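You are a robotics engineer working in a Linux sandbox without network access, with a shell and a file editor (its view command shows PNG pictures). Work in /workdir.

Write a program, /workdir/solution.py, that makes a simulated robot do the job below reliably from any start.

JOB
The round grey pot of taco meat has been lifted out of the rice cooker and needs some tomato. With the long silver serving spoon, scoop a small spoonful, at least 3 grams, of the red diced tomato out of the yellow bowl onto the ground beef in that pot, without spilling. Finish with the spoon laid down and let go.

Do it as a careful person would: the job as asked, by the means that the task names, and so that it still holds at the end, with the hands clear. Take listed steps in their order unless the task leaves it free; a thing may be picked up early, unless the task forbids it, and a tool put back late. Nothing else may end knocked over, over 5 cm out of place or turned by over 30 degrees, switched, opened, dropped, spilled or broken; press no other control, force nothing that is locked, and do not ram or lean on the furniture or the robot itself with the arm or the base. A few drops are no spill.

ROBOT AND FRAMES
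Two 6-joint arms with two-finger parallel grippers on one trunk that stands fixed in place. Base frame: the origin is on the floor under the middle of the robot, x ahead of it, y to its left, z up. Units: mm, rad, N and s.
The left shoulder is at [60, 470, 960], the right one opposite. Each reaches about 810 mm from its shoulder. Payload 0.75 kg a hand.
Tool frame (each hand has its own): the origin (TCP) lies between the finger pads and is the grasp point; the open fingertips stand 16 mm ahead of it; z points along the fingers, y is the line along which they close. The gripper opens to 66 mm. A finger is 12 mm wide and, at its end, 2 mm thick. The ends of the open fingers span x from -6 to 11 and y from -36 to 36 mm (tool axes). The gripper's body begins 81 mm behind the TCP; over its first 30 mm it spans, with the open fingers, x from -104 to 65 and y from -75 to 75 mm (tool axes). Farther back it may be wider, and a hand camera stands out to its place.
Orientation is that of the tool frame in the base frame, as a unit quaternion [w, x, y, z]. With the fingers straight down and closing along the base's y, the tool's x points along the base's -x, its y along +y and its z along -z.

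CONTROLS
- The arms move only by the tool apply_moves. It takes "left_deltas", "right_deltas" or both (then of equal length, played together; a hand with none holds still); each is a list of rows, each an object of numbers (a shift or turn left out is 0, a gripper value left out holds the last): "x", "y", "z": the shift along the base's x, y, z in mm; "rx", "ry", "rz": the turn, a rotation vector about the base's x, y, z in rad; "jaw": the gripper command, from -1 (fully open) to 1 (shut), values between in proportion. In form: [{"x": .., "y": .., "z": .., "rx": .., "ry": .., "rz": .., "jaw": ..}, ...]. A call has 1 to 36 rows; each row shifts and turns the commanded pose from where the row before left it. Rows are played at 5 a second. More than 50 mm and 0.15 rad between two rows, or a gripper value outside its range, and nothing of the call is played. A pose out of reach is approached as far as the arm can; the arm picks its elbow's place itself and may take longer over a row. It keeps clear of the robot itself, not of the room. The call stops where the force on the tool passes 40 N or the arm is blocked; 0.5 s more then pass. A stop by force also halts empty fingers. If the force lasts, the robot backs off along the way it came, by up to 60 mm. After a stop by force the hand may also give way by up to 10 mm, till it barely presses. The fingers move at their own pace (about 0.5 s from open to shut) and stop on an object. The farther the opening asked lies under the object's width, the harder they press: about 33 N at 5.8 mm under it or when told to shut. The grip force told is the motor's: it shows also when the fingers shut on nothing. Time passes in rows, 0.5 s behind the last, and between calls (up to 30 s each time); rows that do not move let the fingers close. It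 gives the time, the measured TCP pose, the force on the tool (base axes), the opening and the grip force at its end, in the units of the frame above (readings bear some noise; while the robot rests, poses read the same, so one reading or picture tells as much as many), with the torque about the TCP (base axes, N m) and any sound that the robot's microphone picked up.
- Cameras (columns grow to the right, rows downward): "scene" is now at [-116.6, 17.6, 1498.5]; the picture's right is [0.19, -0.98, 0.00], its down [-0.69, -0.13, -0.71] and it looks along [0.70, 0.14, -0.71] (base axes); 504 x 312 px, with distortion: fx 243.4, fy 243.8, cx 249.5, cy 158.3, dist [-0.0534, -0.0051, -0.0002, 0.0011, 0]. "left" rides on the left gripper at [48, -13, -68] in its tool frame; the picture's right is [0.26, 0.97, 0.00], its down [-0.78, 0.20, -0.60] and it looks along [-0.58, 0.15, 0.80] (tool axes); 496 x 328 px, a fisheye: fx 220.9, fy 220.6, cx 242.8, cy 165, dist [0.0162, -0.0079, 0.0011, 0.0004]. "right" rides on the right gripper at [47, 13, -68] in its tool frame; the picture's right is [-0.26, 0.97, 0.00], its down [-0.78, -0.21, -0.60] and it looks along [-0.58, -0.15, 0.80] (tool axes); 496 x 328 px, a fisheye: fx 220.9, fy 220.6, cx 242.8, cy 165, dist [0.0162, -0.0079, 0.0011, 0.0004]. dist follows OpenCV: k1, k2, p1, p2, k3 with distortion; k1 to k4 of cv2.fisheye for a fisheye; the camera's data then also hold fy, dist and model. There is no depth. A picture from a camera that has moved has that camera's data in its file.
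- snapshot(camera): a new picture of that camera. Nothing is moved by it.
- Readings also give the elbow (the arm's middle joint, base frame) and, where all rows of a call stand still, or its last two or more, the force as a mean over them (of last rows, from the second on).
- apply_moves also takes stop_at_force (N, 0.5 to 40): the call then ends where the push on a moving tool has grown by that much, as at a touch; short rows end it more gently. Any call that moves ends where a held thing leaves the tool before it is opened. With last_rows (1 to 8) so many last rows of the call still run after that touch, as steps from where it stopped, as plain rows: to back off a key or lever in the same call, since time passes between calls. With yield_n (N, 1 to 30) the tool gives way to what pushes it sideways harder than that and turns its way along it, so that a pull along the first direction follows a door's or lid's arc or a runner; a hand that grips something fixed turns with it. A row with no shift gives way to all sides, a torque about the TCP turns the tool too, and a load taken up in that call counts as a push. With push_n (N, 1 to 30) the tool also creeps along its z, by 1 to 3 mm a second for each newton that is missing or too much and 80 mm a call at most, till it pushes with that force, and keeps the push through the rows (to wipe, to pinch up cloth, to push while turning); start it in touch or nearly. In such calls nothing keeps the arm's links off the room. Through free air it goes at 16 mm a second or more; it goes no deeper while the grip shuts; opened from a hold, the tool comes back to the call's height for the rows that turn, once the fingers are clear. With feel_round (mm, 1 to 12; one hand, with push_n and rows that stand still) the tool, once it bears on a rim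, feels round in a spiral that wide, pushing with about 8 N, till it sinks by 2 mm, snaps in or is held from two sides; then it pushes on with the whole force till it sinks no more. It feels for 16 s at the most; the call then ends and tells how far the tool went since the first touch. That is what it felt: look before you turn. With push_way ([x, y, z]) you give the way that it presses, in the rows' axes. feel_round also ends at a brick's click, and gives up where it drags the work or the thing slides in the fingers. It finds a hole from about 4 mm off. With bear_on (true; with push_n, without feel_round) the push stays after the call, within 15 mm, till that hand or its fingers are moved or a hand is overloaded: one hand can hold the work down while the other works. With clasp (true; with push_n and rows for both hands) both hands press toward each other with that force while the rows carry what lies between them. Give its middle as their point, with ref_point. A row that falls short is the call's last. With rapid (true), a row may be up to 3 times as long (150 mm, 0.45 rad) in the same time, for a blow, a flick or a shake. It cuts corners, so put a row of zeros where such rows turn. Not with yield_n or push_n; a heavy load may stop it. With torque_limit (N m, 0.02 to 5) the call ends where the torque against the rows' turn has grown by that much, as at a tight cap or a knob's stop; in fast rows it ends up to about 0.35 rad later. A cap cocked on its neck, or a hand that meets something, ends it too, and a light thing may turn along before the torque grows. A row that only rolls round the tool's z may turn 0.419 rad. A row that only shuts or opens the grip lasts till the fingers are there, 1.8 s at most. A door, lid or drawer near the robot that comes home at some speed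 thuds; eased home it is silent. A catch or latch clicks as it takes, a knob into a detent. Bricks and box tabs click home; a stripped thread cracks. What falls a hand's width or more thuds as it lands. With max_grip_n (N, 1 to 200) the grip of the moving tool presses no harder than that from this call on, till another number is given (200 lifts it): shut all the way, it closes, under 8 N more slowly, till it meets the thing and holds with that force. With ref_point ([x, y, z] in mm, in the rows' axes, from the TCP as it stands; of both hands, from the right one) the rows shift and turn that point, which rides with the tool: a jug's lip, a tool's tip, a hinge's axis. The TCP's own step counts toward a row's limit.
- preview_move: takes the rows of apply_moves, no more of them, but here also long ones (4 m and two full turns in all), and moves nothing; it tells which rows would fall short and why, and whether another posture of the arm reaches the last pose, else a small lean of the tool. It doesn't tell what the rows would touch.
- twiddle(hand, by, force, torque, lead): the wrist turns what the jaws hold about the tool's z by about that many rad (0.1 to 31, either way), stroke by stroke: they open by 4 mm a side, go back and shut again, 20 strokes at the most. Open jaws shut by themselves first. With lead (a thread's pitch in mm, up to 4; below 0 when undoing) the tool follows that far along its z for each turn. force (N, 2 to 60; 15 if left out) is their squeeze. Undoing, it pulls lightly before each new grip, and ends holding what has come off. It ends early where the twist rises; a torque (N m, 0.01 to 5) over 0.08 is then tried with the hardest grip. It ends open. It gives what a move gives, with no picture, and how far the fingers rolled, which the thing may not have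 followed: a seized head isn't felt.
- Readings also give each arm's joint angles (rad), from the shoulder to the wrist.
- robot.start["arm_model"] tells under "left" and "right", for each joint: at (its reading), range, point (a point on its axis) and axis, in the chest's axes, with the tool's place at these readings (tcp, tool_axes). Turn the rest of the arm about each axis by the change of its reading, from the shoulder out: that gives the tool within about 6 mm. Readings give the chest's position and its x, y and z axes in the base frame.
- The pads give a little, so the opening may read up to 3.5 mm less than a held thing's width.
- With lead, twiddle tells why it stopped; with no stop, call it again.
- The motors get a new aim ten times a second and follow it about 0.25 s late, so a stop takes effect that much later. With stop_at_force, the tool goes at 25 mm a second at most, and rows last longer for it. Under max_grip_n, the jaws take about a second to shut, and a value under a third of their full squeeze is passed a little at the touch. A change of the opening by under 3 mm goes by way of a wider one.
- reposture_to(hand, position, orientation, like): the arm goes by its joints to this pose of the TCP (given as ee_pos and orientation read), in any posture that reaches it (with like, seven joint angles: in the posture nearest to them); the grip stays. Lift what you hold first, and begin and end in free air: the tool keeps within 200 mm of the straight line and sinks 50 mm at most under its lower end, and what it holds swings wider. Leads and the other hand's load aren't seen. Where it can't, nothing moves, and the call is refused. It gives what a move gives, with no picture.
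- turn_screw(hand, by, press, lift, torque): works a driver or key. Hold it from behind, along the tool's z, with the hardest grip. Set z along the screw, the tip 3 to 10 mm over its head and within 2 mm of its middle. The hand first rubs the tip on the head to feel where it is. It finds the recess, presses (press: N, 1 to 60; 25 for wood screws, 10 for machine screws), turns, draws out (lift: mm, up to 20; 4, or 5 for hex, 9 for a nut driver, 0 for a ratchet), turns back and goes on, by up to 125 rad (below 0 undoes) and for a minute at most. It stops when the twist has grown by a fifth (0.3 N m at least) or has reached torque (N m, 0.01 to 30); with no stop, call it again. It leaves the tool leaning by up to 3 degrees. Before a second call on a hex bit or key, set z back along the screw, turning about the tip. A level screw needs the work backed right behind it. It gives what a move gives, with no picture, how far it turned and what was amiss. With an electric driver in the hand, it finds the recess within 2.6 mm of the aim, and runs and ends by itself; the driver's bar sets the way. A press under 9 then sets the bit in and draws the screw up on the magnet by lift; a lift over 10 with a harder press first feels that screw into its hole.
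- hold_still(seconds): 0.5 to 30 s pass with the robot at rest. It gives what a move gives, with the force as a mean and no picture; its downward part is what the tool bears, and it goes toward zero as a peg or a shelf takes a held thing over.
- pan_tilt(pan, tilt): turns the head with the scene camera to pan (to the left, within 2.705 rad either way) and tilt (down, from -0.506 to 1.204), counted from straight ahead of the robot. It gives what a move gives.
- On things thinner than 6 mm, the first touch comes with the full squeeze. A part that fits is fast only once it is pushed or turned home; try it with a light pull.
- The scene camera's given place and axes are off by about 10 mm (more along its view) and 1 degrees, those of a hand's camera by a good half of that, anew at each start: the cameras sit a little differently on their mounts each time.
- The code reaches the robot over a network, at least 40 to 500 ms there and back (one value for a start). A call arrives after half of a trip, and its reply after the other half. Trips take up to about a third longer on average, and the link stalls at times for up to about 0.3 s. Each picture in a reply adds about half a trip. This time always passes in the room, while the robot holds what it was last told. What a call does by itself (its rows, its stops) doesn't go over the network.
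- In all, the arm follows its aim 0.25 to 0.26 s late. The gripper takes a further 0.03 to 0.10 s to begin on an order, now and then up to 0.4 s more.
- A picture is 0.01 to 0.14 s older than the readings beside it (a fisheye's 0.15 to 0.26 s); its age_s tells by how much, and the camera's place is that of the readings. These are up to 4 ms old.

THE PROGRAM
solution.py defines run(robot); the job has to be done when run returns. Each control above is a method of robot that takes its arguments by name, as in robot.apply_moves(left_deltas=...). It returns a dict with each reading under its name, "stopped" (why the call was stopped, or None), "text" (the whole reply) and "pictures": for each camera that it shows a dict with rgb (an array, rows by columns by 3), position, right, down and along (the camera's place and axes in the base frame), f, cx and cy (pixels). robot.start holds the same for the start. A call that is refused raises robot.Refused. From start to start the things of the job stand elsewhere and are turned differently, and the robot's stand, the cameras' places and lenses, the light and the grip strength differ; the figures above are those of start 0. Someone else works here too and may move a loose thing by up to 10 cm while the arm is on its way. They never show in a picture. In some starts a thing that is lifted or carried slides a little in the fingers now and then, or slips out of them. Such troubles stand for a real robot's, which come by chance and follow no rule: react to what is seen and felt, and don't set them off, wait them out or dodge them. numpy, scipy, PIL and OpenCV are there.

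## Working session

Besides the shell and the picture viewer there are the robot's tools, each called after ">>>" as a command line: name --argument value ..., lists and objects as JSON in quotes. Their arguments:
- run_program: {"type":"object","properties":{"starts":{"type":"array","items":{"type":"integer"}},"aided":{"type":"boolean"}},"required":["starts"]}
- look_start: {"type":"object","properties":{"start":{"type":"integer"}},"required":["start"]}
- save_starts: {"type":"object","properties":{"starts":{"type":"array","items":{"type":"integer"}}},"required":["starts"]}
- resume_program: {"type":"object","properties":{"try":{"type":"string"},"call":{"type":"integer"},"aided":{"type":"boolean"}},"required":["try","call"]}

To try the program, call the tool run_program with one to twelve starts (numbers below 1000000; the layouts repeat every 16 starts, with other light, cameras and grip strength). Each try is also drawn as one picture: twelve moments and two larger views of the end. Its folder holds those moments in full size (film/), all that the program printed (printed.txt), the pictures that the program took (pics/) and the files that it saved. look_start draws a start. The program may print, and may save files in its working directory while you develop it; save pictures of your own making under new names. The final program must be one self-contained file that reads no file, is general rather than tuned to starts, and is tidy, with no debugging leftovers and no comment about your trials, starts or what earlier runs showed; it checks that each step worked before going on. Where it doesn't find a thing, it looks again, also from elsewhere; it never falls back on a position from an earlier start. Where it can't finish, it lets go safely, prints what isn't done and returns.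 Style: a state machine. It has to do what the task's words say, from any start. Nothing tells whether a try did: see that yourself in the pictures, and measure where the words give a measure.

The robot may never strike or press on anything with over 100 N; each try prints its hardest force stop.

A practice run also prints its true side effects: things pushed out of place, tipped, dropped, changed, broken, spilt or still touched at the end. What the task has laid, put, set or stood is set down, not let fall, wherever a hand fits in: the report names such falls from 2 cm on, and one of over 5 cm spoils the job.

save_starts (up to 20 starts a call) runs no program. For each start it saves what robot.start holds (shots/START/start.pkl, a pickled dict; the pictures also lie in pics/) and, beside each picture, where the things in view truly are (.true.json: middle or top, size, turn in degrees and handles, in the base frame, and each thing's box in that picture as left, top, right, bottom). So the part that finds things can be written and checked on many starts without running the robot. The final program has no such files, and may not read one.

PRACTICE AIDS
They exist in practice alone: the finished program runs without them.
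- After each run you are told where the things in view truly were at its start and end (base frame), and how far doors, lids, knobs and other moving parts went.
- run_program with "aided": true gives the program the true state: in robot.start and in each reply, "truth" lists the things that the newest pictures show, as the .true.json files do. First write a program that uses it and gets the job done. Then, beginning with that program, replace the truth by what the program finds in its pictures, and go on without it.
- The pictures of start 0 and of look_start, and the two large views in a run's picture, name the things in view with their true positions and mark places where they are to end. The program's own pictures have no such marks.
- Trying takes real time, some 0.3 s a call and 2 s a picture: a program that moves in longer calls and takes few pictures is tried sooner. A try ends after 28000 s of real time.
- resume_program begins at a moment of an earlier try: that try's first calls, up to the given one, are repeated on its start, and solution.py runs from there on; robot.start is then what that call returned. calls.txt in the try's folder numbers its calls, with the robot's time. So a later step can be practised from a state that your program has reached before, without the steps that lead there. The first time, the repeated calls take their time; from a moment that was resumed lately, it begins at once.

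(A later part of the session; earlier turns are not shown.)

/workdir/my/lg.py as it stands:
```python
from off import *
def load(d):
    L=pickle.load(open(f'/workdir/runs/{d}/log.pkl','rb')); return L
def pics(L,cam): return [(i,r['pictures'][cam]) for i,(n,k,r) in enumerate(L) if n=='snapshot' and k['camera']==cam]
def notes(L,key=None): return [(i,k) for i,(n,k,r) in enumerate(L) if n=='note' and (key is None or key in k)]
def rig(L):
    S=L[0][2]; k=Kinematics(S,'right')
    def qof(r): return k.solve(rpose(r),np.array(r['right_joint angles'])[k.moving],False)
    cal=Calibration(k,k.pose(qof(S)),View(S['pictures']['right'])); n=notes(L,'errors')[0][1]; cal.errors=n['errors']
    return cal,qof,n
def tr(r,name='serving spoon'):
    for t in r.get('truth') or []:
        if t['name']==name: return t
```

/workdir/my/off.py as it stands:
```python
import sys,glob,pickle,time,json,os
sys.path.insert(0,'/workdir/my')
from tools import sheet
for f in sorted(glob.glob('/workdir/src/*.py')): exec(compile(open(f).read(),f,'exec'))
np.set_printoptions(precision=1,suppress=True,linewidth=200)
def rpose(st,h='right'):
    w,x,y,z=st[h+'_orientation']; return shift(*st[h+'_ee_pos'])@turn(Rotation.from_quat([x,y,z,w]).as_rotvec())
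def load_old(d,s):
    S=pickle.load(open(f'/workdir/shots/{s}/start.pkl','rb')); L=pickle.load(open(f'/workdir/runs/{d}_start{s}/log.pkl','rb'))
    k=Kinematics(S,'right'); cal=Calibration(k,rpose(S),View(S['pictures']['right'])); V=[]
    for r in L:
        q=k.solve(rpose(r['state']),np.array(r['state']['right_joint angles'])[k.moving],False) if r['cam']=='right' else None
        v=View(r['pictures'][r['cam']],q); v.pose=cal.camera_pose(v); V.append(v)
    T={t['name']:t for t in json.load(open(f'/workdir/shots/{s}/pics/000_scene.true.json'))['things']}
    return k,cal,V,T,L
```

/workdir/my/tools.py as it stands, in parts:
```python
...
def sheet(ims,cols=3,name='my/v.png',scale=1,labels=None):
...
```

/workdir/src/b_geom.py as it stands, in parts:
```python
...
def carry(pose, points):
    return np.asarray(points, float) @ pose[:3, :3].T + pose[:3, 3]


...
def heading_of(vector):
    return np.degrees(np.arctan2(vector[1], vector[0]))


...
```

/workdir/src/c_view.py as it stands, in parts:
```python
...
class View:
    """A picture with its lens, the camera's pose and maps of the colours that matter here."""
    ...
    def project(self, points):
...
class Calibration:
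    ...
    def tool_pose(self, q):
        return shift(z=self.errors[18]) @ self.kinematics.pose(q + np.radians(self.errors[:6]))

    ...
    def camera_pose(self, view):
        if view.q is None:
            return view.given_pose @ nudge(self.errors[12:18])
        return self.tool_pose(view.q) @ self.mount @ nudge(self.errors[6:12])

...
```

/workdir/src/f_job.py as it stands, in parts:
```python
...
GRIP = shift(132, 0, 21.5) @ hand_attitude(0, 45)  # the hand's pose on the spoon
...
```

>>> run_program --starts '[16,19,25]' --aided true

```text
start 16: the program ran to its end; ended at 670 s after 406 calls; force stops 0; side effects: spilled 3 ml or g; something was spilt; picture: runs/018_start16/film.png
truly, at the start (base frame, mm): serving spoon middle [440.0, -143.0, 910.0], turned 0.0 degrees; tomato bowl middle [620.0, -180.0, 926.0], turned -90.0 degrees; inner pot middle [596.0, 17.0, 962.0], turned 12.0 degrees
truly, at the end (base frame, mm): serving spoon middle [443.0, -249.0, 911.0], turned -30.0 degrees; tomato bowl middle [608.0, -175.0, 926.0], turned -93.0 degrees; inner pot middle [596.0, 17.0, 962.0], turned 12.0 degrees; cooking spoon middle [755.0, -365.0, 915.0], turned 68.0 degrees; packet drawer middle [546.0, -439.0, 742.0], slid to 0.0 (shut 0.0, open 340.0); linen drawer middle [546.0, -16.0, 742.0], slid to 0.0 (shut 0.0, open 340.0); black air fryer plug middle [640.0, -638.0, 1062.0], turned 180.0 degrees; lid release button middle [785.0, 30.0, 1028.0], slid to -0.0 (shut 0.0, open 4.0); small bowl middle [670.0, 445.0, 920.0], turned -90.0 degrees
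truly, parts that move: packet drawer slides from 0 (shut) to 340 (open) mm: 0 at the start, 0 to 0 on the way, 0 at the end; linen drawer slides from 0 (shut) to 340 (open) mm: 0 at the start, 0 to 0 on the way, 0 at the end; lid release button slides from 0 (shut) to 4 (open) mm: -0 at the start, -0 to -0 on the way, -0 at the end; rice cooker lid turns from 0 (shut) to 91 (open) degrees: 91 at the start, 91 to 91 on the way, 91 at the end; cook button slides from 0 (shut) to 2 (open) mm: -0 at the start, -0 to -0 on the way, -0 at the end; warm button slides from 0 (shut) to 2 (open) mm: -0 at the start, -0 to -0 on the way, -0 at the end; black air fryer heat dial turns from 0 (shut) to 240 (open) degrees: 0 at the start, 0 to 0 on the way, 0 at the end; orange air fryer timer dial turns from 0 (shut) to 240 (open) degrees: 0 at the start, 0 to 0 on the way, 0 at the end
survey 0.32 0.41 3.5 -2.5 | confirm -4.5 1.0 0.38 0.48 | confirm -5.0 -0.50 -0.38 0.40 | grasp 0.50 -0.37 -0.21 | grip 45.0 21.3 0.69 8.4 | tipping 30.0 0.00 | pot 0.00 0.00 | bowl -3.0 2.0 | grip 45.0 21.3 0.55 8.4 | tipping 30.0 0.00 | pot 0.00 0.00 | bowl -0.25 0.25 | grip 44.7 21.3 0.48 8.4 | grip 46.5 21.4 0.56 8.4 | load 736 | grip 45.0 21.5 0.46 8.4 | pot 0.00 0.00 | tipping 65.0 0.00 | pot 0.00 0.00 | load 841 | load 0.00 | down -1.3 1.3 1.5 | served 81.5 | survey 0.29 0.39 3.8 -4.0 | confirm -3.0 1.0 -0.25 0.45 | confirm -4.0 -0.50 -0.50 0.45 | grasp -0.37 -1.2 -0.75 | grip 44.8 20.7 0.79 8.6 | tipping 30.0 0.00 | pot -0.62 0.00 | bowl -2.0 0.75 | grip 44.8 20.7 0.48 8.6 | grip 46.3 20.9 0.55 8.6 | load 508 | grip 47.8 21.0 0.43 8.6 | pot -0.62 0.00 | tipping 75.0 0.00 | pot 0.00 1.2 | load 1000 | load 0.00 | down 0.51 -1.1 2.1 | served 417 | survey 0.25 0.41 2.8 -4.5 | confirm -4.5 1.2 1.2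 0.44 | confirm -7.0 -1.0 -1.0 0.42 | grasp -0.66 1.0 0.31 | grip 43.6 21.7 0.77 8.9 | tipping 30.0 0.00 | pot -0.38 0.25 | bowl -2.5 1.0 | grip 43.6 21.7 0.58 8.9 | grip 44.3 21.8 0.56 8.9 | load 31.2 | tipping 40.0 0.00 | bowl -2.8 0.50 | grip 45.1 21.8 0.59 8.9 | tipping 30.0 0.00 | pot 0.00 0.25 | bowl -2.8 0.50 | grip 43.6 21.7 0.49 8.9 | grip 45.1 22.3 0.55 8.9 | load 210 | grip 45.1 21.8 0.47 8.9 | pot 0.00 0.62 | tipping 65.0 0.00 | pot 0.00 0.25 | load 38.7 | load 0.00 | down 1.2 -0.30 1.8 | served 397 | survey 0.26 0.40 0.75 -3.5 | confirm -1.5 1.2 1.0 0.44 | confirm -1.2 -0.50 -0.50 0.42 | grasp 0.19 -1.1 -0.37 | grip 43.4 20.8 0.68 7.2 | tipping 30.0 0.00 | pot 0.00 0.00 | bowl -2.2 1.0 | grip 43.4 20.8 0.45 7.4 | grip 41.9 20.9 0.50 7.2 | load 383 | grip 41.9 20.9 0.48 7.2 | pot 0.00 0.62 | tipping 65.0 0.00 | pot 0.62 0.62 | load 935 | load 0.00 | down 0.11 0.05 1.3 | served 422 | survey 0.25 0.34 1.0 -2.5 | confirm 1.5 2.0 0.75 0.34 | confirm -4.2 0.25 0.12 0.36 | grasp -1.2 -0.65 -0.77 | grip 42.2 20.5 0.71 7.9 | tipping 30.0 0.00 | pot 0.00 0.62 | bowl -2.2 1.5 | grip 42.2 20.5 0.47 7.9 | grip 42.2 20.5 0.50 7.9 | load 0.00 | tipping 40.0 0.00 | bowl -2.8 1.2 | tipping 40.0 0.00 | bowl 0.00 0.00 | grip 43.9 20.9 0.51 7.9 | tipping 30.0 0.00 | pot 0.00 0.62 | bowl 0.25 0.50 | grip 43.7 20.6 0.39 7.9 | grip 45.2 20.7 0.45 7.7 | load 0.00 | tipping 40.0 0.00 | bowl -0.25 -0.75 | down 1.1 -0.45 2.9 | Not done: no spoonful of tomato is seen on the beef.

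start 19: the program ran to its end; ended at 720 s after 366 calls; force stops 0; side effects: something was spilt; picture: runs/018_start19/film.png
truly, at the start (base frame, mm): serving spoon middle [340.0, -143.0, 910.0], turned 0.0 degrees; tomato bowl middle [520.0, -180.0, 926.0], turned -90.0 degrees; inner pot middle [506.0, 5.0, 962.0], turned 175.0 degrees; cooking spoon middle [655.0, -365.0, 915.0], turned 68.0 degrees; lid release button middle [685.0, 30.0, 1028.0], slid to -0.0 (shut 0.0, open 4.0); black air fryer plug middle [540.0, -638.0, 1062.0], turned 180.0 degrees; linen drawer middle [446.0, -16.0, 742.0], slid to 0.0 (shut 0.0, open 340.0); packet drawer middle [446.0, -439.0, 742.0], slid to 0.0 (shut 0.0, open 340.0)
truly, at the end (base frame, mm): serving spoon middle [338.0, -252.0, 910.0], turned 1.0 degrees; tomato bowl middle [485.0, -163.0, 926.0], turned -106.0 degrees; inner pot middle [506.0, 5.0, 962.0], turned 175.0 degrees; cooking spoon middle [655.0, -365.0, 915.0], turned 68.0 degrees; packet drawer middle [446.0, -439.0, 742.0], slid to 0.0 (shut 0.0, open 340.0); small bowl middle [570.0, 445.0, 920.0], turned -90.0 degrees; linen drawer middle [446.0, -16.0, 742.0], slid to 0.0 (shut 0.0, open 340.0); taco shell middle [602.0, 573.0, 932.0], turned 4.0 degrees; black air fryer plug middle [540.0, -638.0, 1062.0], turned 180.0 degrees; utensil drawer middle [446.0, 406.0, 742.0], slid to 0.0 (shut 0.0, open 340.0); lid release button middle [685.0, 30.0, 1028.0], slid to -0.0 (shut 0.0, open 4.0)
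truly, parts that move: lid release button slides from 0 (shut) to 4 (open) mm: -0 at the start, -0 to -0 on the way, -0 at the end; linen drawer slides from 0 (shut) to 340 (open) mm: 0 at the start, 0 to 0 on the way, 0 at the end; packet drawer slides from 0 (shut) to 340 (open) mm: 0 at the start, 0 to 0 on the way, 0 at the end; utensil drawer slides from 0 (shut) to 340 (open) mm: 0 at the start, 0 to 0 on the way, 0 at the end; cook button slides from 0 (shut) to 2 (open) mm: -0 at the start, -0 to -0 on the way, -0 at the end; warm button slides from 0 (shut) to 2 (open) mm: -0 at the start, -0 to -0 on the way, -0 at the end; black air fryer heat dial turns from 0 (shut) to 240 (open) degrees: 0 at the start, 0 to 0 on the way, 0 at the end; rice cooker lid turns from 0 (shut) to 91 (open) degrees: 91 at the start, 91 to 91 on the way, 91 at the end
survey 0.31 0.49 11.2 -3.5 | survey: spoon or bowl is not where it was first seen
survey 0.23 0.49 11.5 -4.0 | survey: spoon or bowl is not where it was first seen
survey 0.23 0.50 8.5 -3.8 | confirm -3.8 0.00 0.25 0.40 | confirm -6.0 0.00 -0.50 0.33 | grasp 0.71 -0.20 -0.94 | grip 47.2 20.7 0.83 9.0 | tipping 30.0 0.00 | pot 0.62 -0.62 | bowl 2.8 0.25 | grip 46.4 20.7 0.45 9.0 | grip 44.7 20.6 0.40 9.2 | load 289 | tipping 40.0 0.00 | bowl 2.2 0.75 | grip 34.2 20.0 0.46 8.8 | tipping 30.0 0.00 | pot 0.62 0.00 | bowl 0.00 1.0 | grip 55.2 21.2 0.15 8.8 | grip 42.2 20.4 0.13 8.8 | load 805 | grip 32.7 19.6 0.21 8.8 | pot 0.62 0.00 | tipping 65.0 0.00 | pot 1.2 -0.62 | load 1013 | load 0.00 | down 0.38 -0.01 1.8 | served 233 | survey 0.19 0.52 5.5 -3.5 | confirm -3.2 0.25 0.00 0.43 | confirm -6.0 0.00 -0.25 0.37 | grasp 0.34 -0.31 -0.34 | grip 46.5 21.5 0.76 9.0 | tipping 30.0 0.00 | pot 0.62 0.00 | bowl 0.75 -0.50 | grip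 46.5 21.3 0.43 9.0 | grip 48.8 21.4 0.44 9.0 | load 51.1 | tipping 40.0 0.00 | bowl -5.2 5.0 | tipping 40.0 0.00 | bowl 0.75 0.00 | grip 37.5 20.6 0.53 8.8 | tipping 30.0 0.00 | pot 0.00 1.2 | bowl 0.25 -0.50 | grip 34.5 20.3 0.40 8.8 | grip 45.3 21.2 0.14 8.8 | load 63.2 | tipping 40.0 0.00 | bowl -8.0 3.2 | tipping 40.0 0.00 | bowl 0.50 -1.2 | grip 25.5 19.5 0.20 8.8 | tipping 30.0 0.00 | pot 0.00 1.2 | bowl 0.25 -1.0 | grip 25.3 19.5 0.18 8.8 | grip 25.5 19.8 0.13 8.8 | load 274 | grip 38.5 20.7 0.19 8.8 | pot 0.00 1.2 | tipping 65.0 0.00 | pot 0.62 0.00 | load 326 | load 0.00 | down 0.48 -1.3 1.5 | served 318 | survey 0.16 0.44 2.5 -4.0 | confirm -4.8 0.00 -1.2 0.42 | confirm -9.8 0.50 0.38 0.39 | grasp 0.59 -0.10 0.10 | grip 37.3 21.0 0.97 9.0 | tipping 30.0 0.00 | pot -0.62 1.2 | bowl -4.0 1.2 | grip 53.8 22.2 0.14 9.0 | tipping 30.0 0.00 | pot 0.62 -1.2 | bowl 1.8 -0.75 | grip 23.8 19.8 0.17 9.0 | grip 41.8 21.4 0.15 9.0 | load 70.5 | tipping 40.0 0.00 | bowl -3.8 0.50 | tipping 40.0 0.00 | bowl -2.8 0.50 | grip 26.3 20.0 0.25 9.0 | tipping 30.0 0.00 | pot -0.62 1.2 | bowl -2.5 0.50 | grip 23.8 19.8 0.18 9.0 | grip 41.1 21.3 0.44 9.0 | load 38.2 | tipping 40.0 0.00 | bowl -6.8 2.5 | tipping 40.0 0.00 | bowl 2.0 -0.50 | down 0.11 0.05 0.52 | Not done: no spoonful of tomato is seen on the beef.

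start 25: the program ran to its end; ended at 341 s after 233 calls; force stops 0; side effects: none; picture: runs/018_start25/film.png
truly, at the start (base frame, mm): serving spoon middle [440.0, -143.0, 910.0], turned 0.0 degrees; tomato bowl middle [620.0, -180.0, 926.0], turned -90.0 degrees; inner pot middle [604.0, 61.0, 962.0], turned 86.0 degrees
truly, at the end (base frame, mm): serving spoon middle [440.0, -143.0, 910.0], turned 0.0 degrees; tomato bowl middle [620.0, -180.0, 926.0], turned -90.0 degrees; inner pot middle [604.0, 61.0, 962.0], turned 86.0 degrees; linen drawer middle [546.0, -16.0, 742.0], slid to 0.0 (shut 0.0, open 340.0); small bowl middle [670.0, 445.0, 920.0], turned -90.0 degrees
truly, parts that move: linen drawer slides from 0 (shut) to 340 (open) mm: 0 at the start, 0 to 0 on the way, 0 at the end; packet drawer slides from 0 (shut) to 340 (open) mm: 0 at the start, 0 to 0 on the way, 0 at the end; warm button slides from 0 (shut) to 2 (open) mm: -0 at the start, -0 to -0 on the way, -0 at the end; lid release button slides from 0 (shut) to 4 (open) mm: -0 at the start, -0 to -0 on the way, -0 at the end; cook button slides from 0 (shut) to 2 (open) mm: -0 at the start, -0 to -0 on the way, -0 at the end
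survey: the pictures of the counter don't agree
survey: the pictures of the counter don't agree
survey: the pictures of the counter don't agree
survey: the pictures of the counter don't agree
survey: the pictures of the counter don't agree
survey: the pictures of the counter don't agree
survey: the pictures of the counter don't agree
survey: the pictures of the counter don't agree
Not done: no spoonful of tomato is seen on the beef.
```

View /workdir/runs/018_start16/film.png

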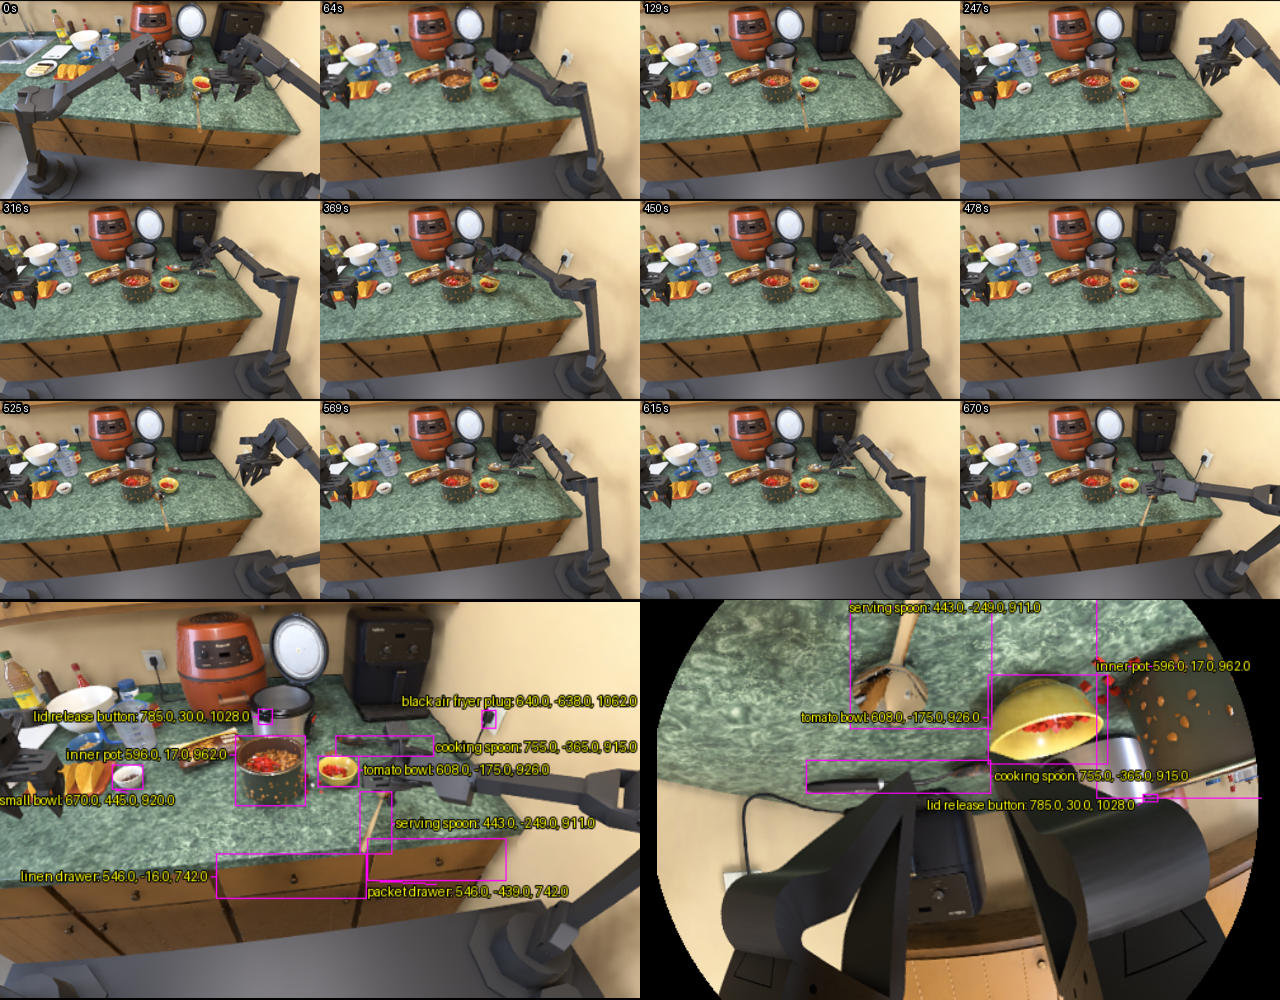

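```bash
cd /workdir/my && cat > t7.py <<'EOF'
from lg import *
def before(L,i,cam): return [p for j,p in pics(L,cam) if j<i][-1]
if __name__=='__main__':
  ims=[];lab=[]
  for d in ('018_start16','018_start19'):
    L=load(d)
    for i,k in notes(L,'served')[:3]: ims.append(before(L,i,'right')['rgb']); lab.append(d+' %.0f'%k['served'][0])
  L=load('018_start25'); 
  for i,p in pics(L,'scene')[:1]+pics(L,'right')[1:6]: ims.append(p['rgb']); lab.append(i)
  sheet(ims,3,labels=lab)
EOF
python t7.py
```

```text
(no output)
```

View /workdir/my/v.png

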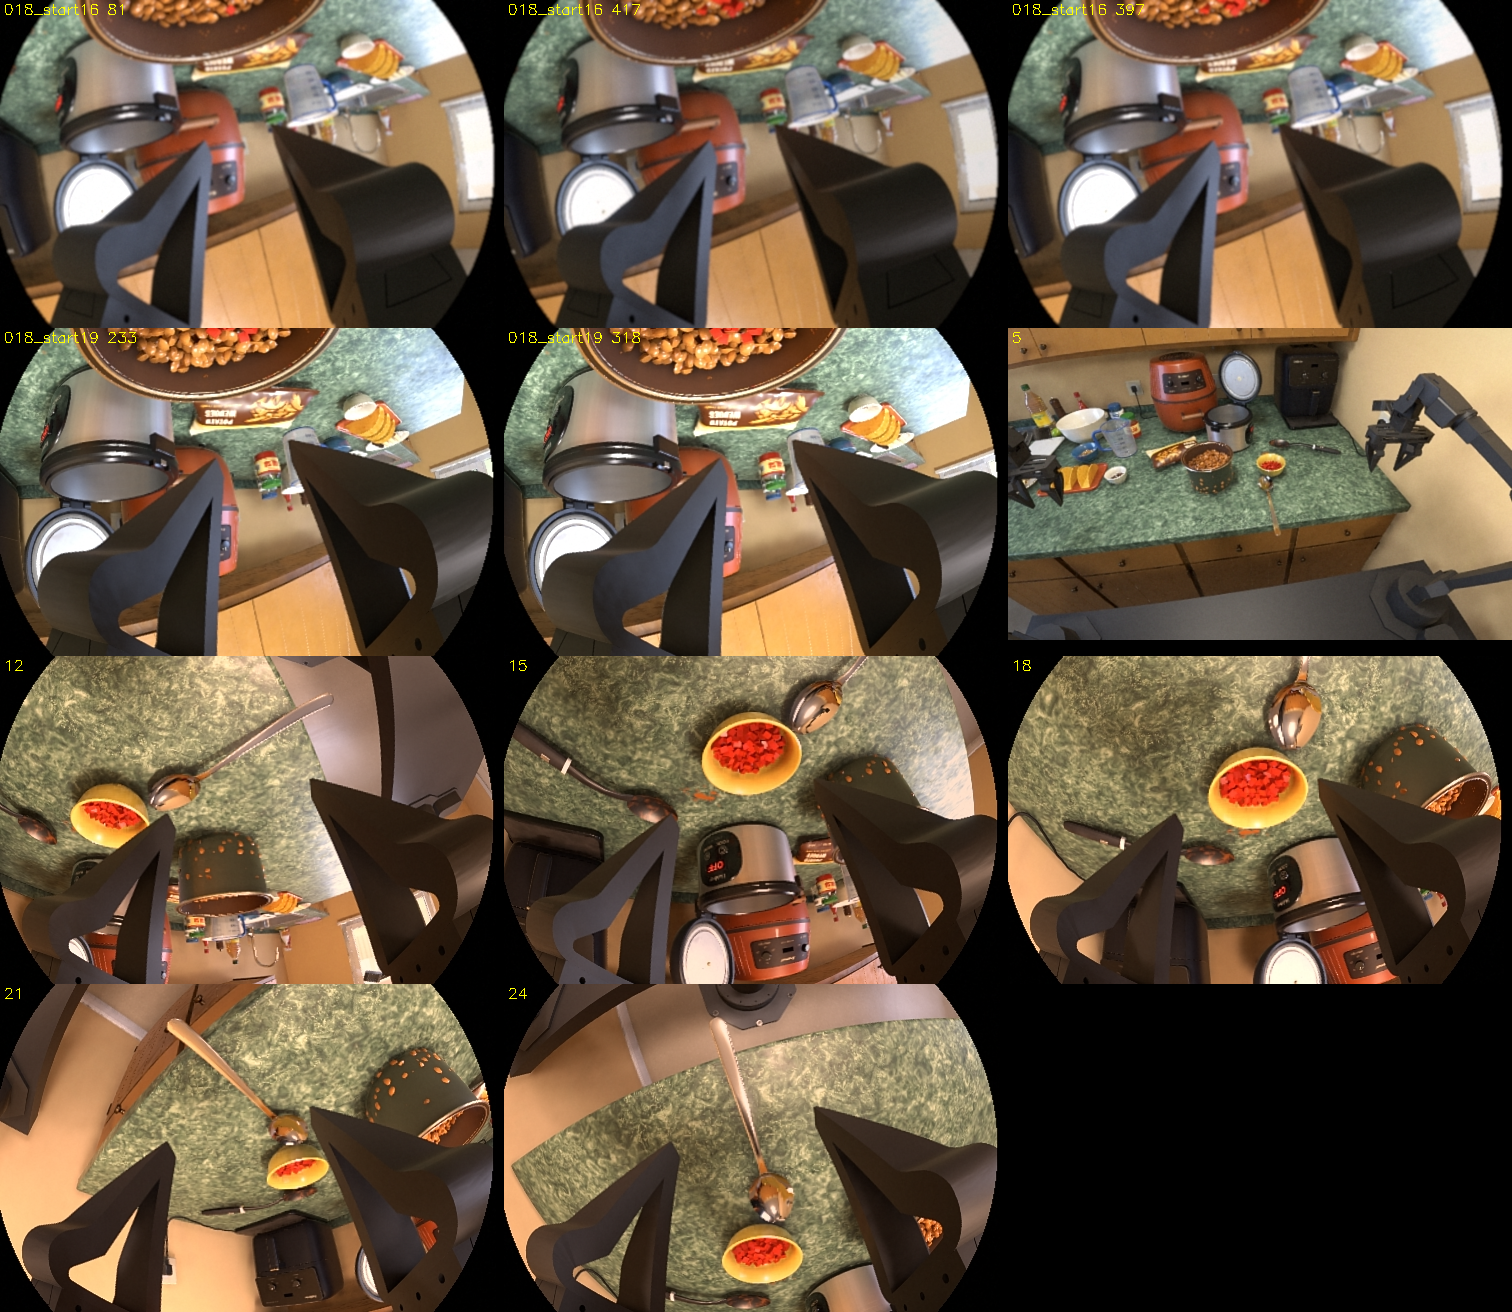

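```bash
cd /workdir/my && cat > t8.py <<'EOF'
from t7 import *
ims=[];lab=[]
L=load('018_start19')
for i,k in notes(L,'grip')[:8]: ims.append(before(L,i,'right')['rgb']); lab.append('%d: %.1f %.2f'%(i,k['grip'][0],k['grip'][2]))
L=load('018_start16')
for i,k in notes(L,'confirm')[:2]+notes(L,'grip')[3:5]: ims.append(before(L,i,'right')['rgb']); lab.append(i)
sheet(ims,3,labels=lab)
ims=[];lab=[]
for d in ('018_start16','018_start19'):
    L=load(d); cal,qof,n=rig(L)
    for i,k in notes(L,'load')[:10]:
        v=View(before(L,i,'scene')); v.pose=cal.camera_pose(v); u,w=v.project(k['head']).astype(int)
        ims.append(before(L,i,'scene')['rgb'][w-25:w+55,u-40:u+40]); lab.append('%.0f'%k['load'][0])
sheet(ims,5,'my/v2.png',3.5,lab)
L=load('018_start19'); cal,qof,n=rig(L)
for i,(nm,k,r) in enumerate(L[:260]):
    t=tr(r) if nm=='snapshot' else None
    if nm in('apply_moves','hold_still'): P=cal.tool_pose(qof(r)); tm=r['time_s']
    if nm=='note' and 'errors' in k: cal.errors=k['errors']
    if t and P[2,3]>930 and t['centre'][2]>930: 
        g=P@np.linalg.inv(GRIP); print(i,round(tm),k['camera'],carry(np.linalg.inv(g),t['centre']),t['tilt'],round(-np.degrees(np.arcsin(g[2,0])),1),round(np.degrees(np.arccos(g[2,2])),1),t['yaw'],round(heading_of(g[:2,0])),(tr(r,'tomato bowl') or {}).get('centre'))
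EOF
python t8.py
```

```text
105 153 right [140.6  -6.1  11.9] 2 0.2 0.3 0.0 1 [520.0, -180.0, 926.0]
109 158 scene [122.9  -7.7   8.4] 6 6.1 6.1 90.0 90 [520.0, -180.0, 926.0]
111 158 scene [122.9  -7.7   8.4] 6 6.1 6.1 90.0 90 [520.0, -180.0, 926.0]
114 161 right [123.   -6.9   8.5] 6 6.1 6.1 90.0 91 [520.0, -180.0, 926.0]
122 184 right [123.4  -6.8   7.5] 10 8.8 9.6 90.0 90 [517.0, -178.0, 926.0]
125 186 scene [121.2  -7.   11.2] 15 -5.0 5.3 91.0 90 [517.0, -178.0, 926.0]
129 189 scene [123.3  -8.1  10.1] 23 3.7 4.7 80.0 81 [517.0, -178.0, 926.0]
134 207 right [123.7  -7.6   6.6] 24 11.1 14.6 78.0 80 [517.0, -179.0, 926.0]
138 209 scene [121.   -7.1  10.9] 5 -6.4 6.8 90.0 90 [517.0, -179.0, 926.0]
140 209 scene [121.   -7.1  10.9] 5 -6.4 6.8 90.0 90 [517.0, -179.0, 926.0]
143 212 right [121.2  -7.3  10.3] 6 -6.5 6.9 90.0 91 [517.0, -179.0, 926.0]
151 234 right [120.8  -6.5  10.2] 14 -3.8 5.4 89.0 91 [516.0, -179.0, 926.0]
154 237 scene [120.7  -6.4  12.1] 5 -15.1 15.3 90.0 90 [516.0, -179.0, 926.0]
157 239 right [120.7  -7.3  12.4] 5 -15.2 15.4 90.0 90 [516.0, -179.0, 926.0]
159 239 scene [120.7  -7.3  12.4] 5 -15.2 15.4 90.0 90 [516.0, -179.0, 926.0]
164 248 scene [126.4 -11.5  13.3] 9 -11.7 12.7 70.0 69 [516.0, -179.0, 926.0]
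166 248 scene [126.4 -11.5  13.3] 9 -11.7 12.7 70.0 69 [516.0, -179.0, 926.0]
171 265 scene [126.1 -11.2  10.5] 13 -6.3 7.2 68.0 69 [516.0, -179.0, 926.0]
227 343 right [141.3  -7.3  10.8] 3 0.4 0.4 0.0 1 [516.0, -179.0, 926.0]
231 348 scene [121.   -6.    7.3] 7 5.6 5.7 91.0 91 [516.0, -179.0, 926.0]
233 348 scene [120.9  -6.    8.3] 7 5.6 5.7 91.0 91 [516.0, -179.0, 926.0]
236 351 right [121.2  -5.    8. ] 7 5.7 5.7 91.0 92 [516.0, -179.0, 926.0]
244 374 right [122.   -6.    7.1] 6 8.4 9.3 90.0 91 [511.0, -174.0, 926.0]
247 376 scene [121.8  -5.3   9.6] 6 -0.4 2.9 91.0 92 [511.0, -174.0, 926.0]
251 379 scene [122.1  -7.9   6.9] 11 7.4 8.3 81.0 81 [511.0, -174.0, 926.0]
255 381 scene [122.7  -7.    8.1] 13 8.0 8.6 81.0 82 [511.0, -174.0, 926.0]
```

View /workdir/my/v.png

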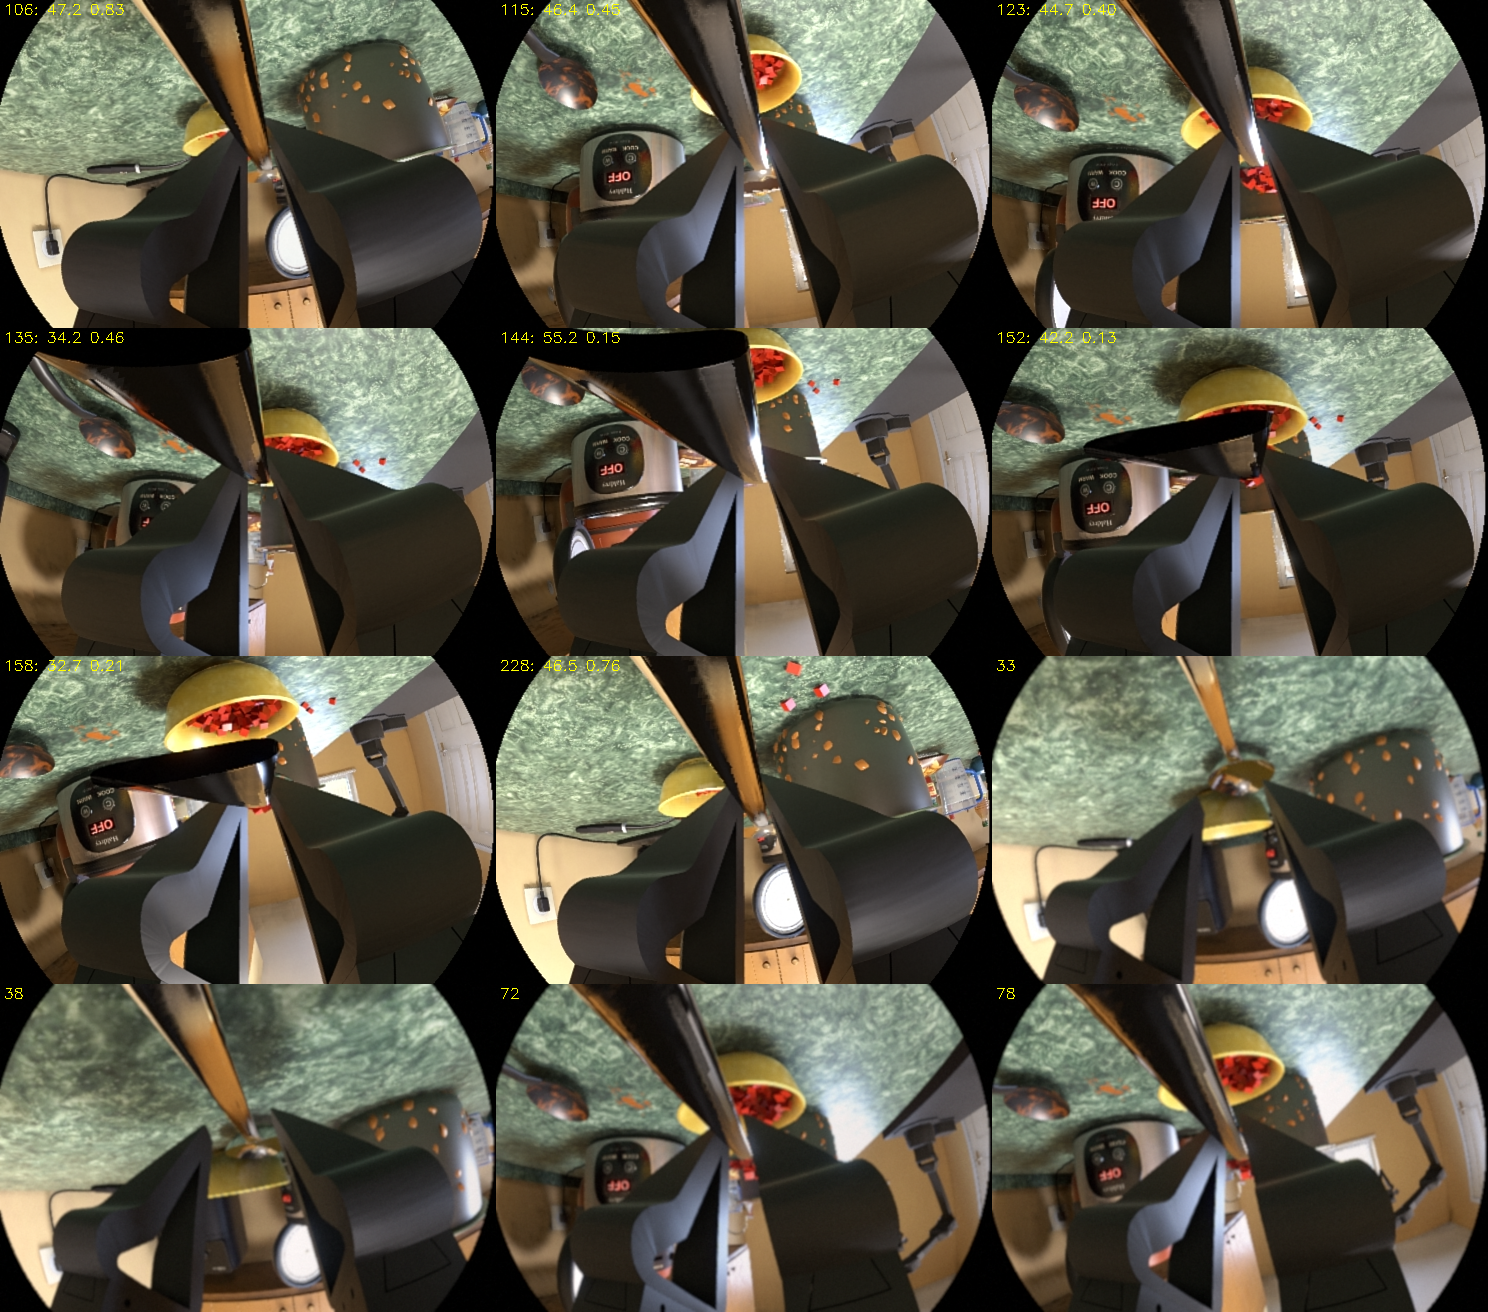

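View /workdir/my/v2.png

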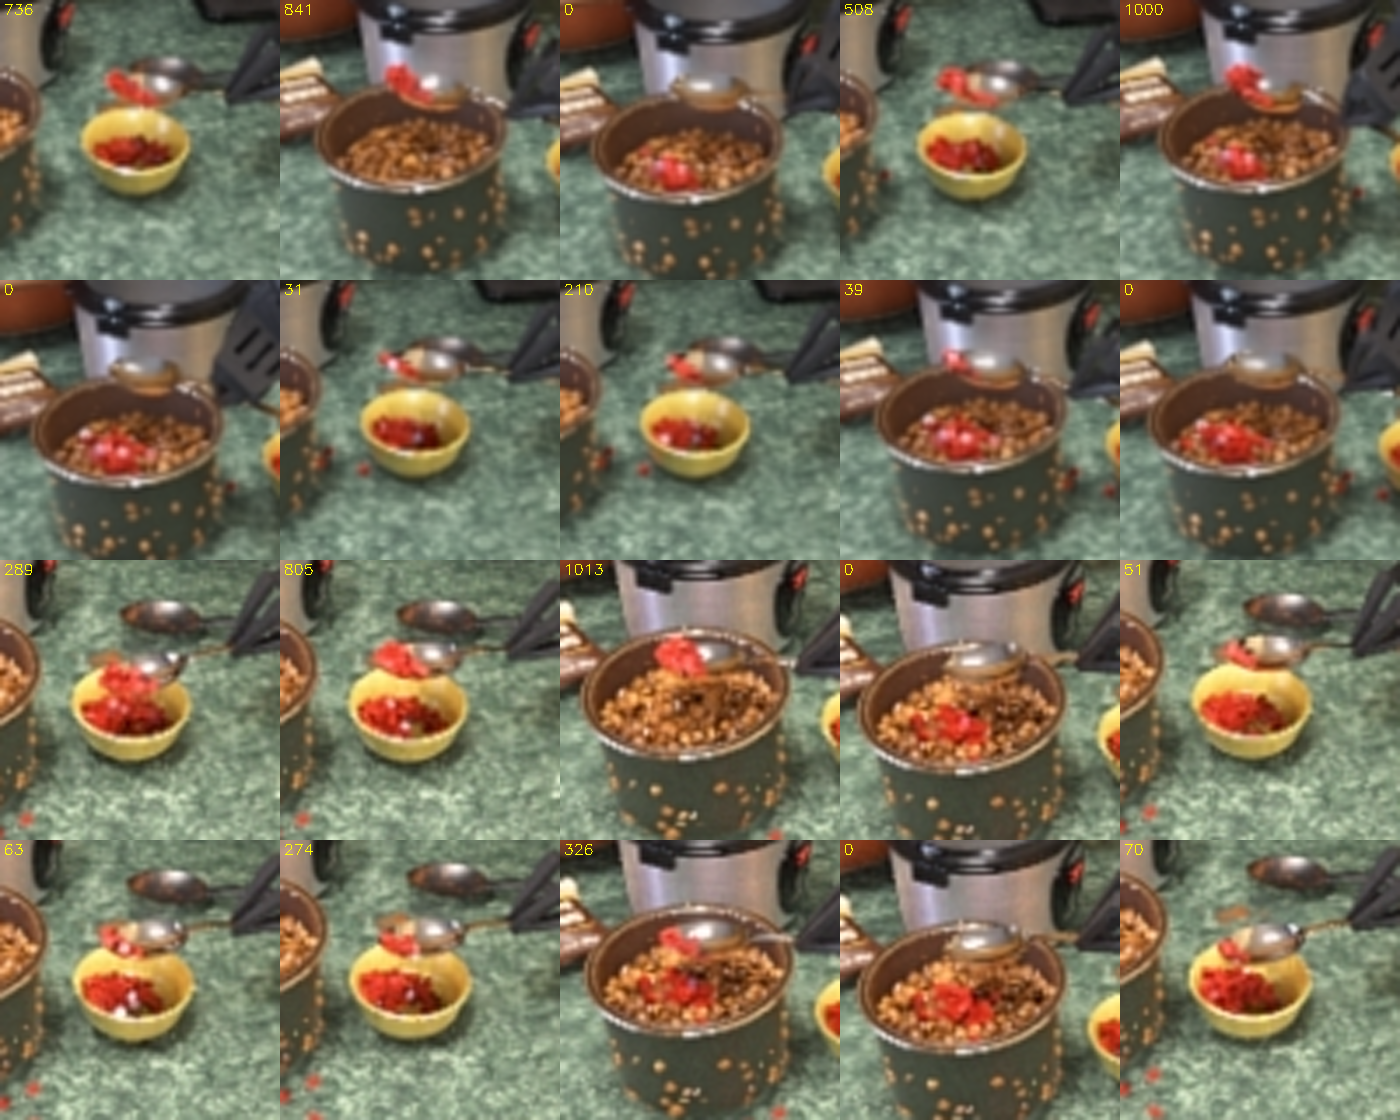

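```bash
cd /workdir && cat my/e7.py my/e9.py; for d in 014_start3 014_start6 015_start3 015_start6 015_start8 016_start3 016_start6 016_start8 016_start11; do echo == $d; cut -c1-330 runs/$d/printed.txt | head -14; done
```

```text
def main(robot):
    R,L,b,p,s,az=survey(robot)
    def tp():
        t=true(robot); return shift(*t['centre'][:2],900)@attitude(t['yaw'])@shift(-134)
    D=lying(*s)@np.linalg.inv(tp()); home=lying(s[0]-5,s[1]+15,s[2])
    def tl(): t=true(robot); return (t['tilt'],int(t['foot_top_z'][1]-t['foot_top_z'][0]),R.opening)
    for sx,z,dip in [(130,22,40),(122,21,40),(130,22,40),(134,23,40),(150,22,40),(130,24,40)]:
        grip=shift(sx,0,z)@hand_attitude(0,dip); g=D@tp()@grip
        R.open_to(30); R.follow([shift(z=45)@g]); R.follow([shift(z=14)@g],10,3); R.settle(shift(z=14)@g,tolerance=2.5); R.follow([shift(z=6)@g],4); R.follow([g],3); e=R.settle(g,tolerance=1)
        R.view('scene'); g=R.pose; got=(np.linalg.inv(D@tp())@g)[:3,3]; R.open_to(0); out=[tl()]
        try: R.follow([shift(-12,0,10)@g,shift(-25,0,60)@g],8); out.append(tl()); R.look()
        except Trouble as e: print((sx,z,dip),got,out,str(e)[23:75]); R.view('scene'); continue
        for k in range(2):
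            R.follow([shift(-25,0,130)@g,shift(-25,0,60)@g],36)
        out.append(tl())
        print((sx,z,dip),got,out)
        h=home@grip
        R.follow([shift(z=15)@h],10); R.follow([shift(z=5)@h],4); R.follow([h],3); R.open_to(30); R.follow([shift(z=40)@h],15)
def main(robot):
    R,L,b,p,s,az=survey(robot)
    def tp():
        t=true(robot); return shift(*t['centre'][:2],900)@attitude(t['yaw'])@shift(-134)
    D=lying(*s)@np.linalg.inv(tp()); home=lying(s[0]-3,s[1]+15,s[2])
    def tl():
        t=true(robot); c=carry(D,t['centre'])-R.pose[:3,3]; return f"{c[0]:.0f},{c[2]:.0f},{t['tilt']}"
    todo=[(132,20,40),(162,20,40)]; n=0
    while todo and n<7:
        sx,z,dip=todo[0]; n+=1
        grip=shift(sx,0,z)@hand_attitude(0,dip); R.view('scene'); g=D@tp()@grip
        R.open_to(30); R.follow([shift(z=45)@g]); R.follow([shift(z=14)@g],10,3); R.settle(shift(z=14)@g,tolerance=2.5); R.follow([shift(z=6)@g],4); R.follow([g],3); e=R.settle(g,tolerance=1)
        R.view('scene'); g=R.pose; R.open_to(0); out=[tl()]; h=home@grip
        try:
            R.follow([shift(-4,8,10)@g,shift(-4,10,70)@g],8); out.append(tl())
            if R.opening<3: raise Trouble('lost')
            for k in range(14):
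                R.follow([shift(-10,-40,90)@h,shift(-10,0,70)@h],8); R.look(); out.append(tl())
                if R.opening<3: raise Trouble('lost')
        except Trouble as e:
            print(sx,' '.join(out),'LOST')
            if len(out)>3: todo.pop(0)
            continue
        print(sx,' '.join(out)); todo.pop(0)
        R.follow([shift(z=15)@h],10); R.follow([shift(z=8)@h],4); R.open_to(30); R.follow([shift(z=40)@h],15)
== 014_start3
Traceback (most recent call last):
  File "solution.py", line 533, in run
    try: main(spy)
         ~~~~^^^^^
  File "solution.py", line 545, in main
    R.follow([shift(-12,0,10)@g,shift(-25,0,60)@g],8); out.append(tl()); R.look()
    ~~~~~~~~^^^^^^^^^^^^^^^^^^^^^^^^^^^^^^^^^^^^^^^^^
  File "solution.py", line 473, in follow
    self._play(rows[first:first + 36])
    ~~~~~~~~~~^^^^^^^^^^^^^^^^^^^^^^^^
== 014_start6
Traceback (most recent call last):
  File "solution.py", line 533, in run
    try: main(spy)
         ~~~~^^^^^
  File "solution.py", line 545, in main
    R.follow([shift(-12,0,10)@g,shift(-25,0,60)@g],8); out.append(tl()); R.look()
    ~~~~~~~~^^^^^^^^^^^^^^^^^^^^^^^^^^^^^^^^^^^^^^^^^
  File "solution.py", line 473, in follow
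    self._play(rows[first:first + 36])
    ~~~~~~~~~~^^^^^^^^^^^^^^^^^^^^^^^^
== 015_start3
(130, 22, 40) [130.4  -0.2  21.3] [(2, 26, 8.8), (3, 25, 8.8), (3, 24, 8.8)]
Traceback (most recent call last):
  File "solution.py", line 533, in run
    try: main(spy)
         ~~~~^^^^^
  File "solution.py", line 548, in main
    R.follow([shift(-25,0,130)@g,shift(-25,0,60)@g],36)
    ~~~~~~~~^^^^^^^^^^^^^^^^^^^^^^^^^^^^^^^^^^^^^^^^^^^
  File "solution.py", line 473, in follow
    self._play(rows[first:first + 36])
== 015_start6
(130, 22, 40) [129.4   0.7  21.7] [(1, 24, 9.0), (12, 76, 9.0), (18, 104, 8.7)]
(122, 21, 40) [122.1   0.6  20.3] [(1, 24, 9.6), (1, 22, 9.6), (1, 25, 9.6)]
(130, 22, 40) [129.1  -0.1  20.9] [(4, 28, 9.0), (5, 28, 9.0), (6, 46, 8.7)]
(134, 23, 40) [134.   -0.3  22.5] [(2, 26, 8.4), (2, 26, 8.4), (4, 37, 8.4)]
(150, 22, 40) [149.9  -2.   20.5] [(5, 27, 5.8), (23, 126, 6.1), (29, 150, 6.4)]
(130, 24, 40) [130.1  -0.7  23.5] [(1, 26, 9.0), (1, 25, 9.0), (4, 37, 8.7)]
== 015_start8
(130, 22, 40) [129.9   0.4  21.9] [(1, 24, 9.0), (2, 31, 8.7), (2, 31, 8.7)]
(122, 21, 40) [120.6  -0.1  18.3] [(2, 26, 9.4)] stopped in row 10 (right hand): the held thing left 
(130, 22, 40) [129.8  -0.8  22.3] [(2, 33, 9.2), (3, 29, 8.7), (5, 44, 8.7)]
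Traceback (most recent call last):
  File "solution.py", line 533, in run
    try: main(spy)
         ~~~~^^^^^
  File "solution.py", line 548, in main
    R.follow([shift(-25,0,130)@g,shift(-25,0,60)@g],36)
    ~~~~~~~~^^^^^^^^^^^^^^^^^^^^^^^^^^^^^^^^^^^^^^^^^^^
== 016_start3
132 3,-8,1 3,-8,1 3,-8,1 2,-7,1 3,-7,0 3,-8,1 3,-8,1 3,-7,1 3,-8,1 3,-7,0 3,-8,1 3,-7,0 3,-7,1 3,-7,1 2,-8,1 3,-8,1
162 -27,-8,4 -28,-8,5 -27,-8,4 -27,-8,4 -27,-8,5 -27,-8,4 -27,-8,5 -27,-7,4 -27,-8,5 -28,-7,4 -27,-7,5 -27,-7,5 -27,-8,4 -28,-8,5 -27,-8,5 -27,-7,5
== 016_start6
132 4,-8,3 3,-8,4 4,-7,3 4,-8,4 4,-8,4 3,-7,3 3,-8,4 3,-8,3 3,-8,4 4,-8,4 3,-7,3 3,-8,3 3,-8,4 3,-7,3 3,-8,3 3,-8,4
162 -28,-9,5 -27,-9,5 -27,-9,5 -28,-8,5 -28,-8,6 -28,-9,4 -28,-9,4 -28,-8,4 -28,-9,4 -28,-8,4 -28,-8,5 -28,-8,4 -28,-8,5 -28,-8,5 -28,-7,6 -28,-7,5
== 016_start8
132 3,-10,0 2,-9,0 2,-9,0 2,-9,0 2,-9,0 2,-9,0 -1,-9,4 -1,-10,4 -0,-10,4 -1,-10,4 -1,-10,4 -0,-9,4 -1,-9,4 -1,-10,5 -3,-10,8 -6,-9,11
162 -28,-11,2 -28,-10,1 -28,-11,2 -28,-11,1 -28,-10,2 -25,-11,2 -24,-10,2 -24,-11,2 -21,-10,2 -21,-10,3 -19,-10,3 -19,-9,4 -19,-10,4 -19,-10,4 -19,-10,4 -19,-9,4
== 016_start11
132 4,-10,1 4,-10,0 5,-10,1 4,-10,1 4,-10,0 4,-9,1 4,-9,0 5,-10,0 4,-9,0 5,-10,0 4,-10,0 5,-9,0 5,-10,0 4,-10,0 5,-9,0 5,-10,1
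162 -27,-9,6 -27,-10,5 -26,-10,6 -26,-10,6 -26,-9,6 -27,-9,6 -27,-9,7 -27,-9,7 -27,-9,7 -27,-9,8 -27,-9,8 -27,-9,8 -26,-8,9 -26,-9,8 -26,-9,9 -26,-9,9
```

>>> save_starts --starts '[100,101,102,103,104,105,106,107,108,109,110,111,112,113,114,115,116,117,118,119]'

```text
shots/100: start.pkl, pics/000_scene.true.json, pics/000_right.true.json, pics/000_left.true.json
shots/101: start.pkl, pics/000_scene.true.json, pics/000_right.true.json, pics/000_left.true.json
shots/102: start.pkl, pics/000_scene.true.json, pics/000_right.true.json, pics/000_left.true.json
shots/103: start.pkl, pics/000_scene.true.json, pics/000_right.true.json, pics/000_left.true.json
shots/104: start.pkl, pics/000_scene.true.json, pics/000_right.true.json, pics/000_left.true.json
shots/105: start.pkl, pics/000_scene.true.json, pics/000_right.true.json, pics/000_left.true.json
shots/106: start.pkl, pics/000_scene.true.json, pics/000_right.true.json, pics/000_left.true.json
shots/107: start.pkl, pics/000_scene.true.json, pics/000_right.true.json, pics/000_left.true.json
shots/108: start.pkl, pics/000_scene.true.json, pics/000_right.true.json, pics/000_left.true.json
shots/109: start.pkl, pics/000_scene.true.json, pics/000_right.true.json, pics/000_left.true.json
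shots/110: start.pkl, pics/000_scene.true.json, pics/000_right.true.json, pics/000_left.true.json
shots/111: start.pkl, pics/000_scene.true.json, pics/000_right.true.json, pics/000_left.true.json
shots/112: start.pkl, pics/000_scene.true.json, pics/000_right.true.json, pics/000_left.true.json
shots/113: start.pkl, pics/000_scene.true.json, pics/000_right.true.json, pics/000_left.true.json
shots/114: start.pkl, pics/000_scene.true.json, pics/000_right.true.json, pics/000_left.true.json
shots/115: start.pkl, pics/000_scene.true.json, pics/000_right.true.json, pics/000_left.true.json
shots/116: start.pkl, pics/000_scene.true.json, pics/000_right.true.json, pics/000_left.true.json
shots/117: start.pkl, pics/000_scene.true.json, pics/000_right.true.json, pics/000_left.true.json
shots/118: start.pkl, pics/000_scene.true.json, pics/000_right.true.json, pics/000_left.true.json
shots/119: start.pkl, pics/000_scene.true.json, pics/000_right.true.json, pics/000_left.true.json
```

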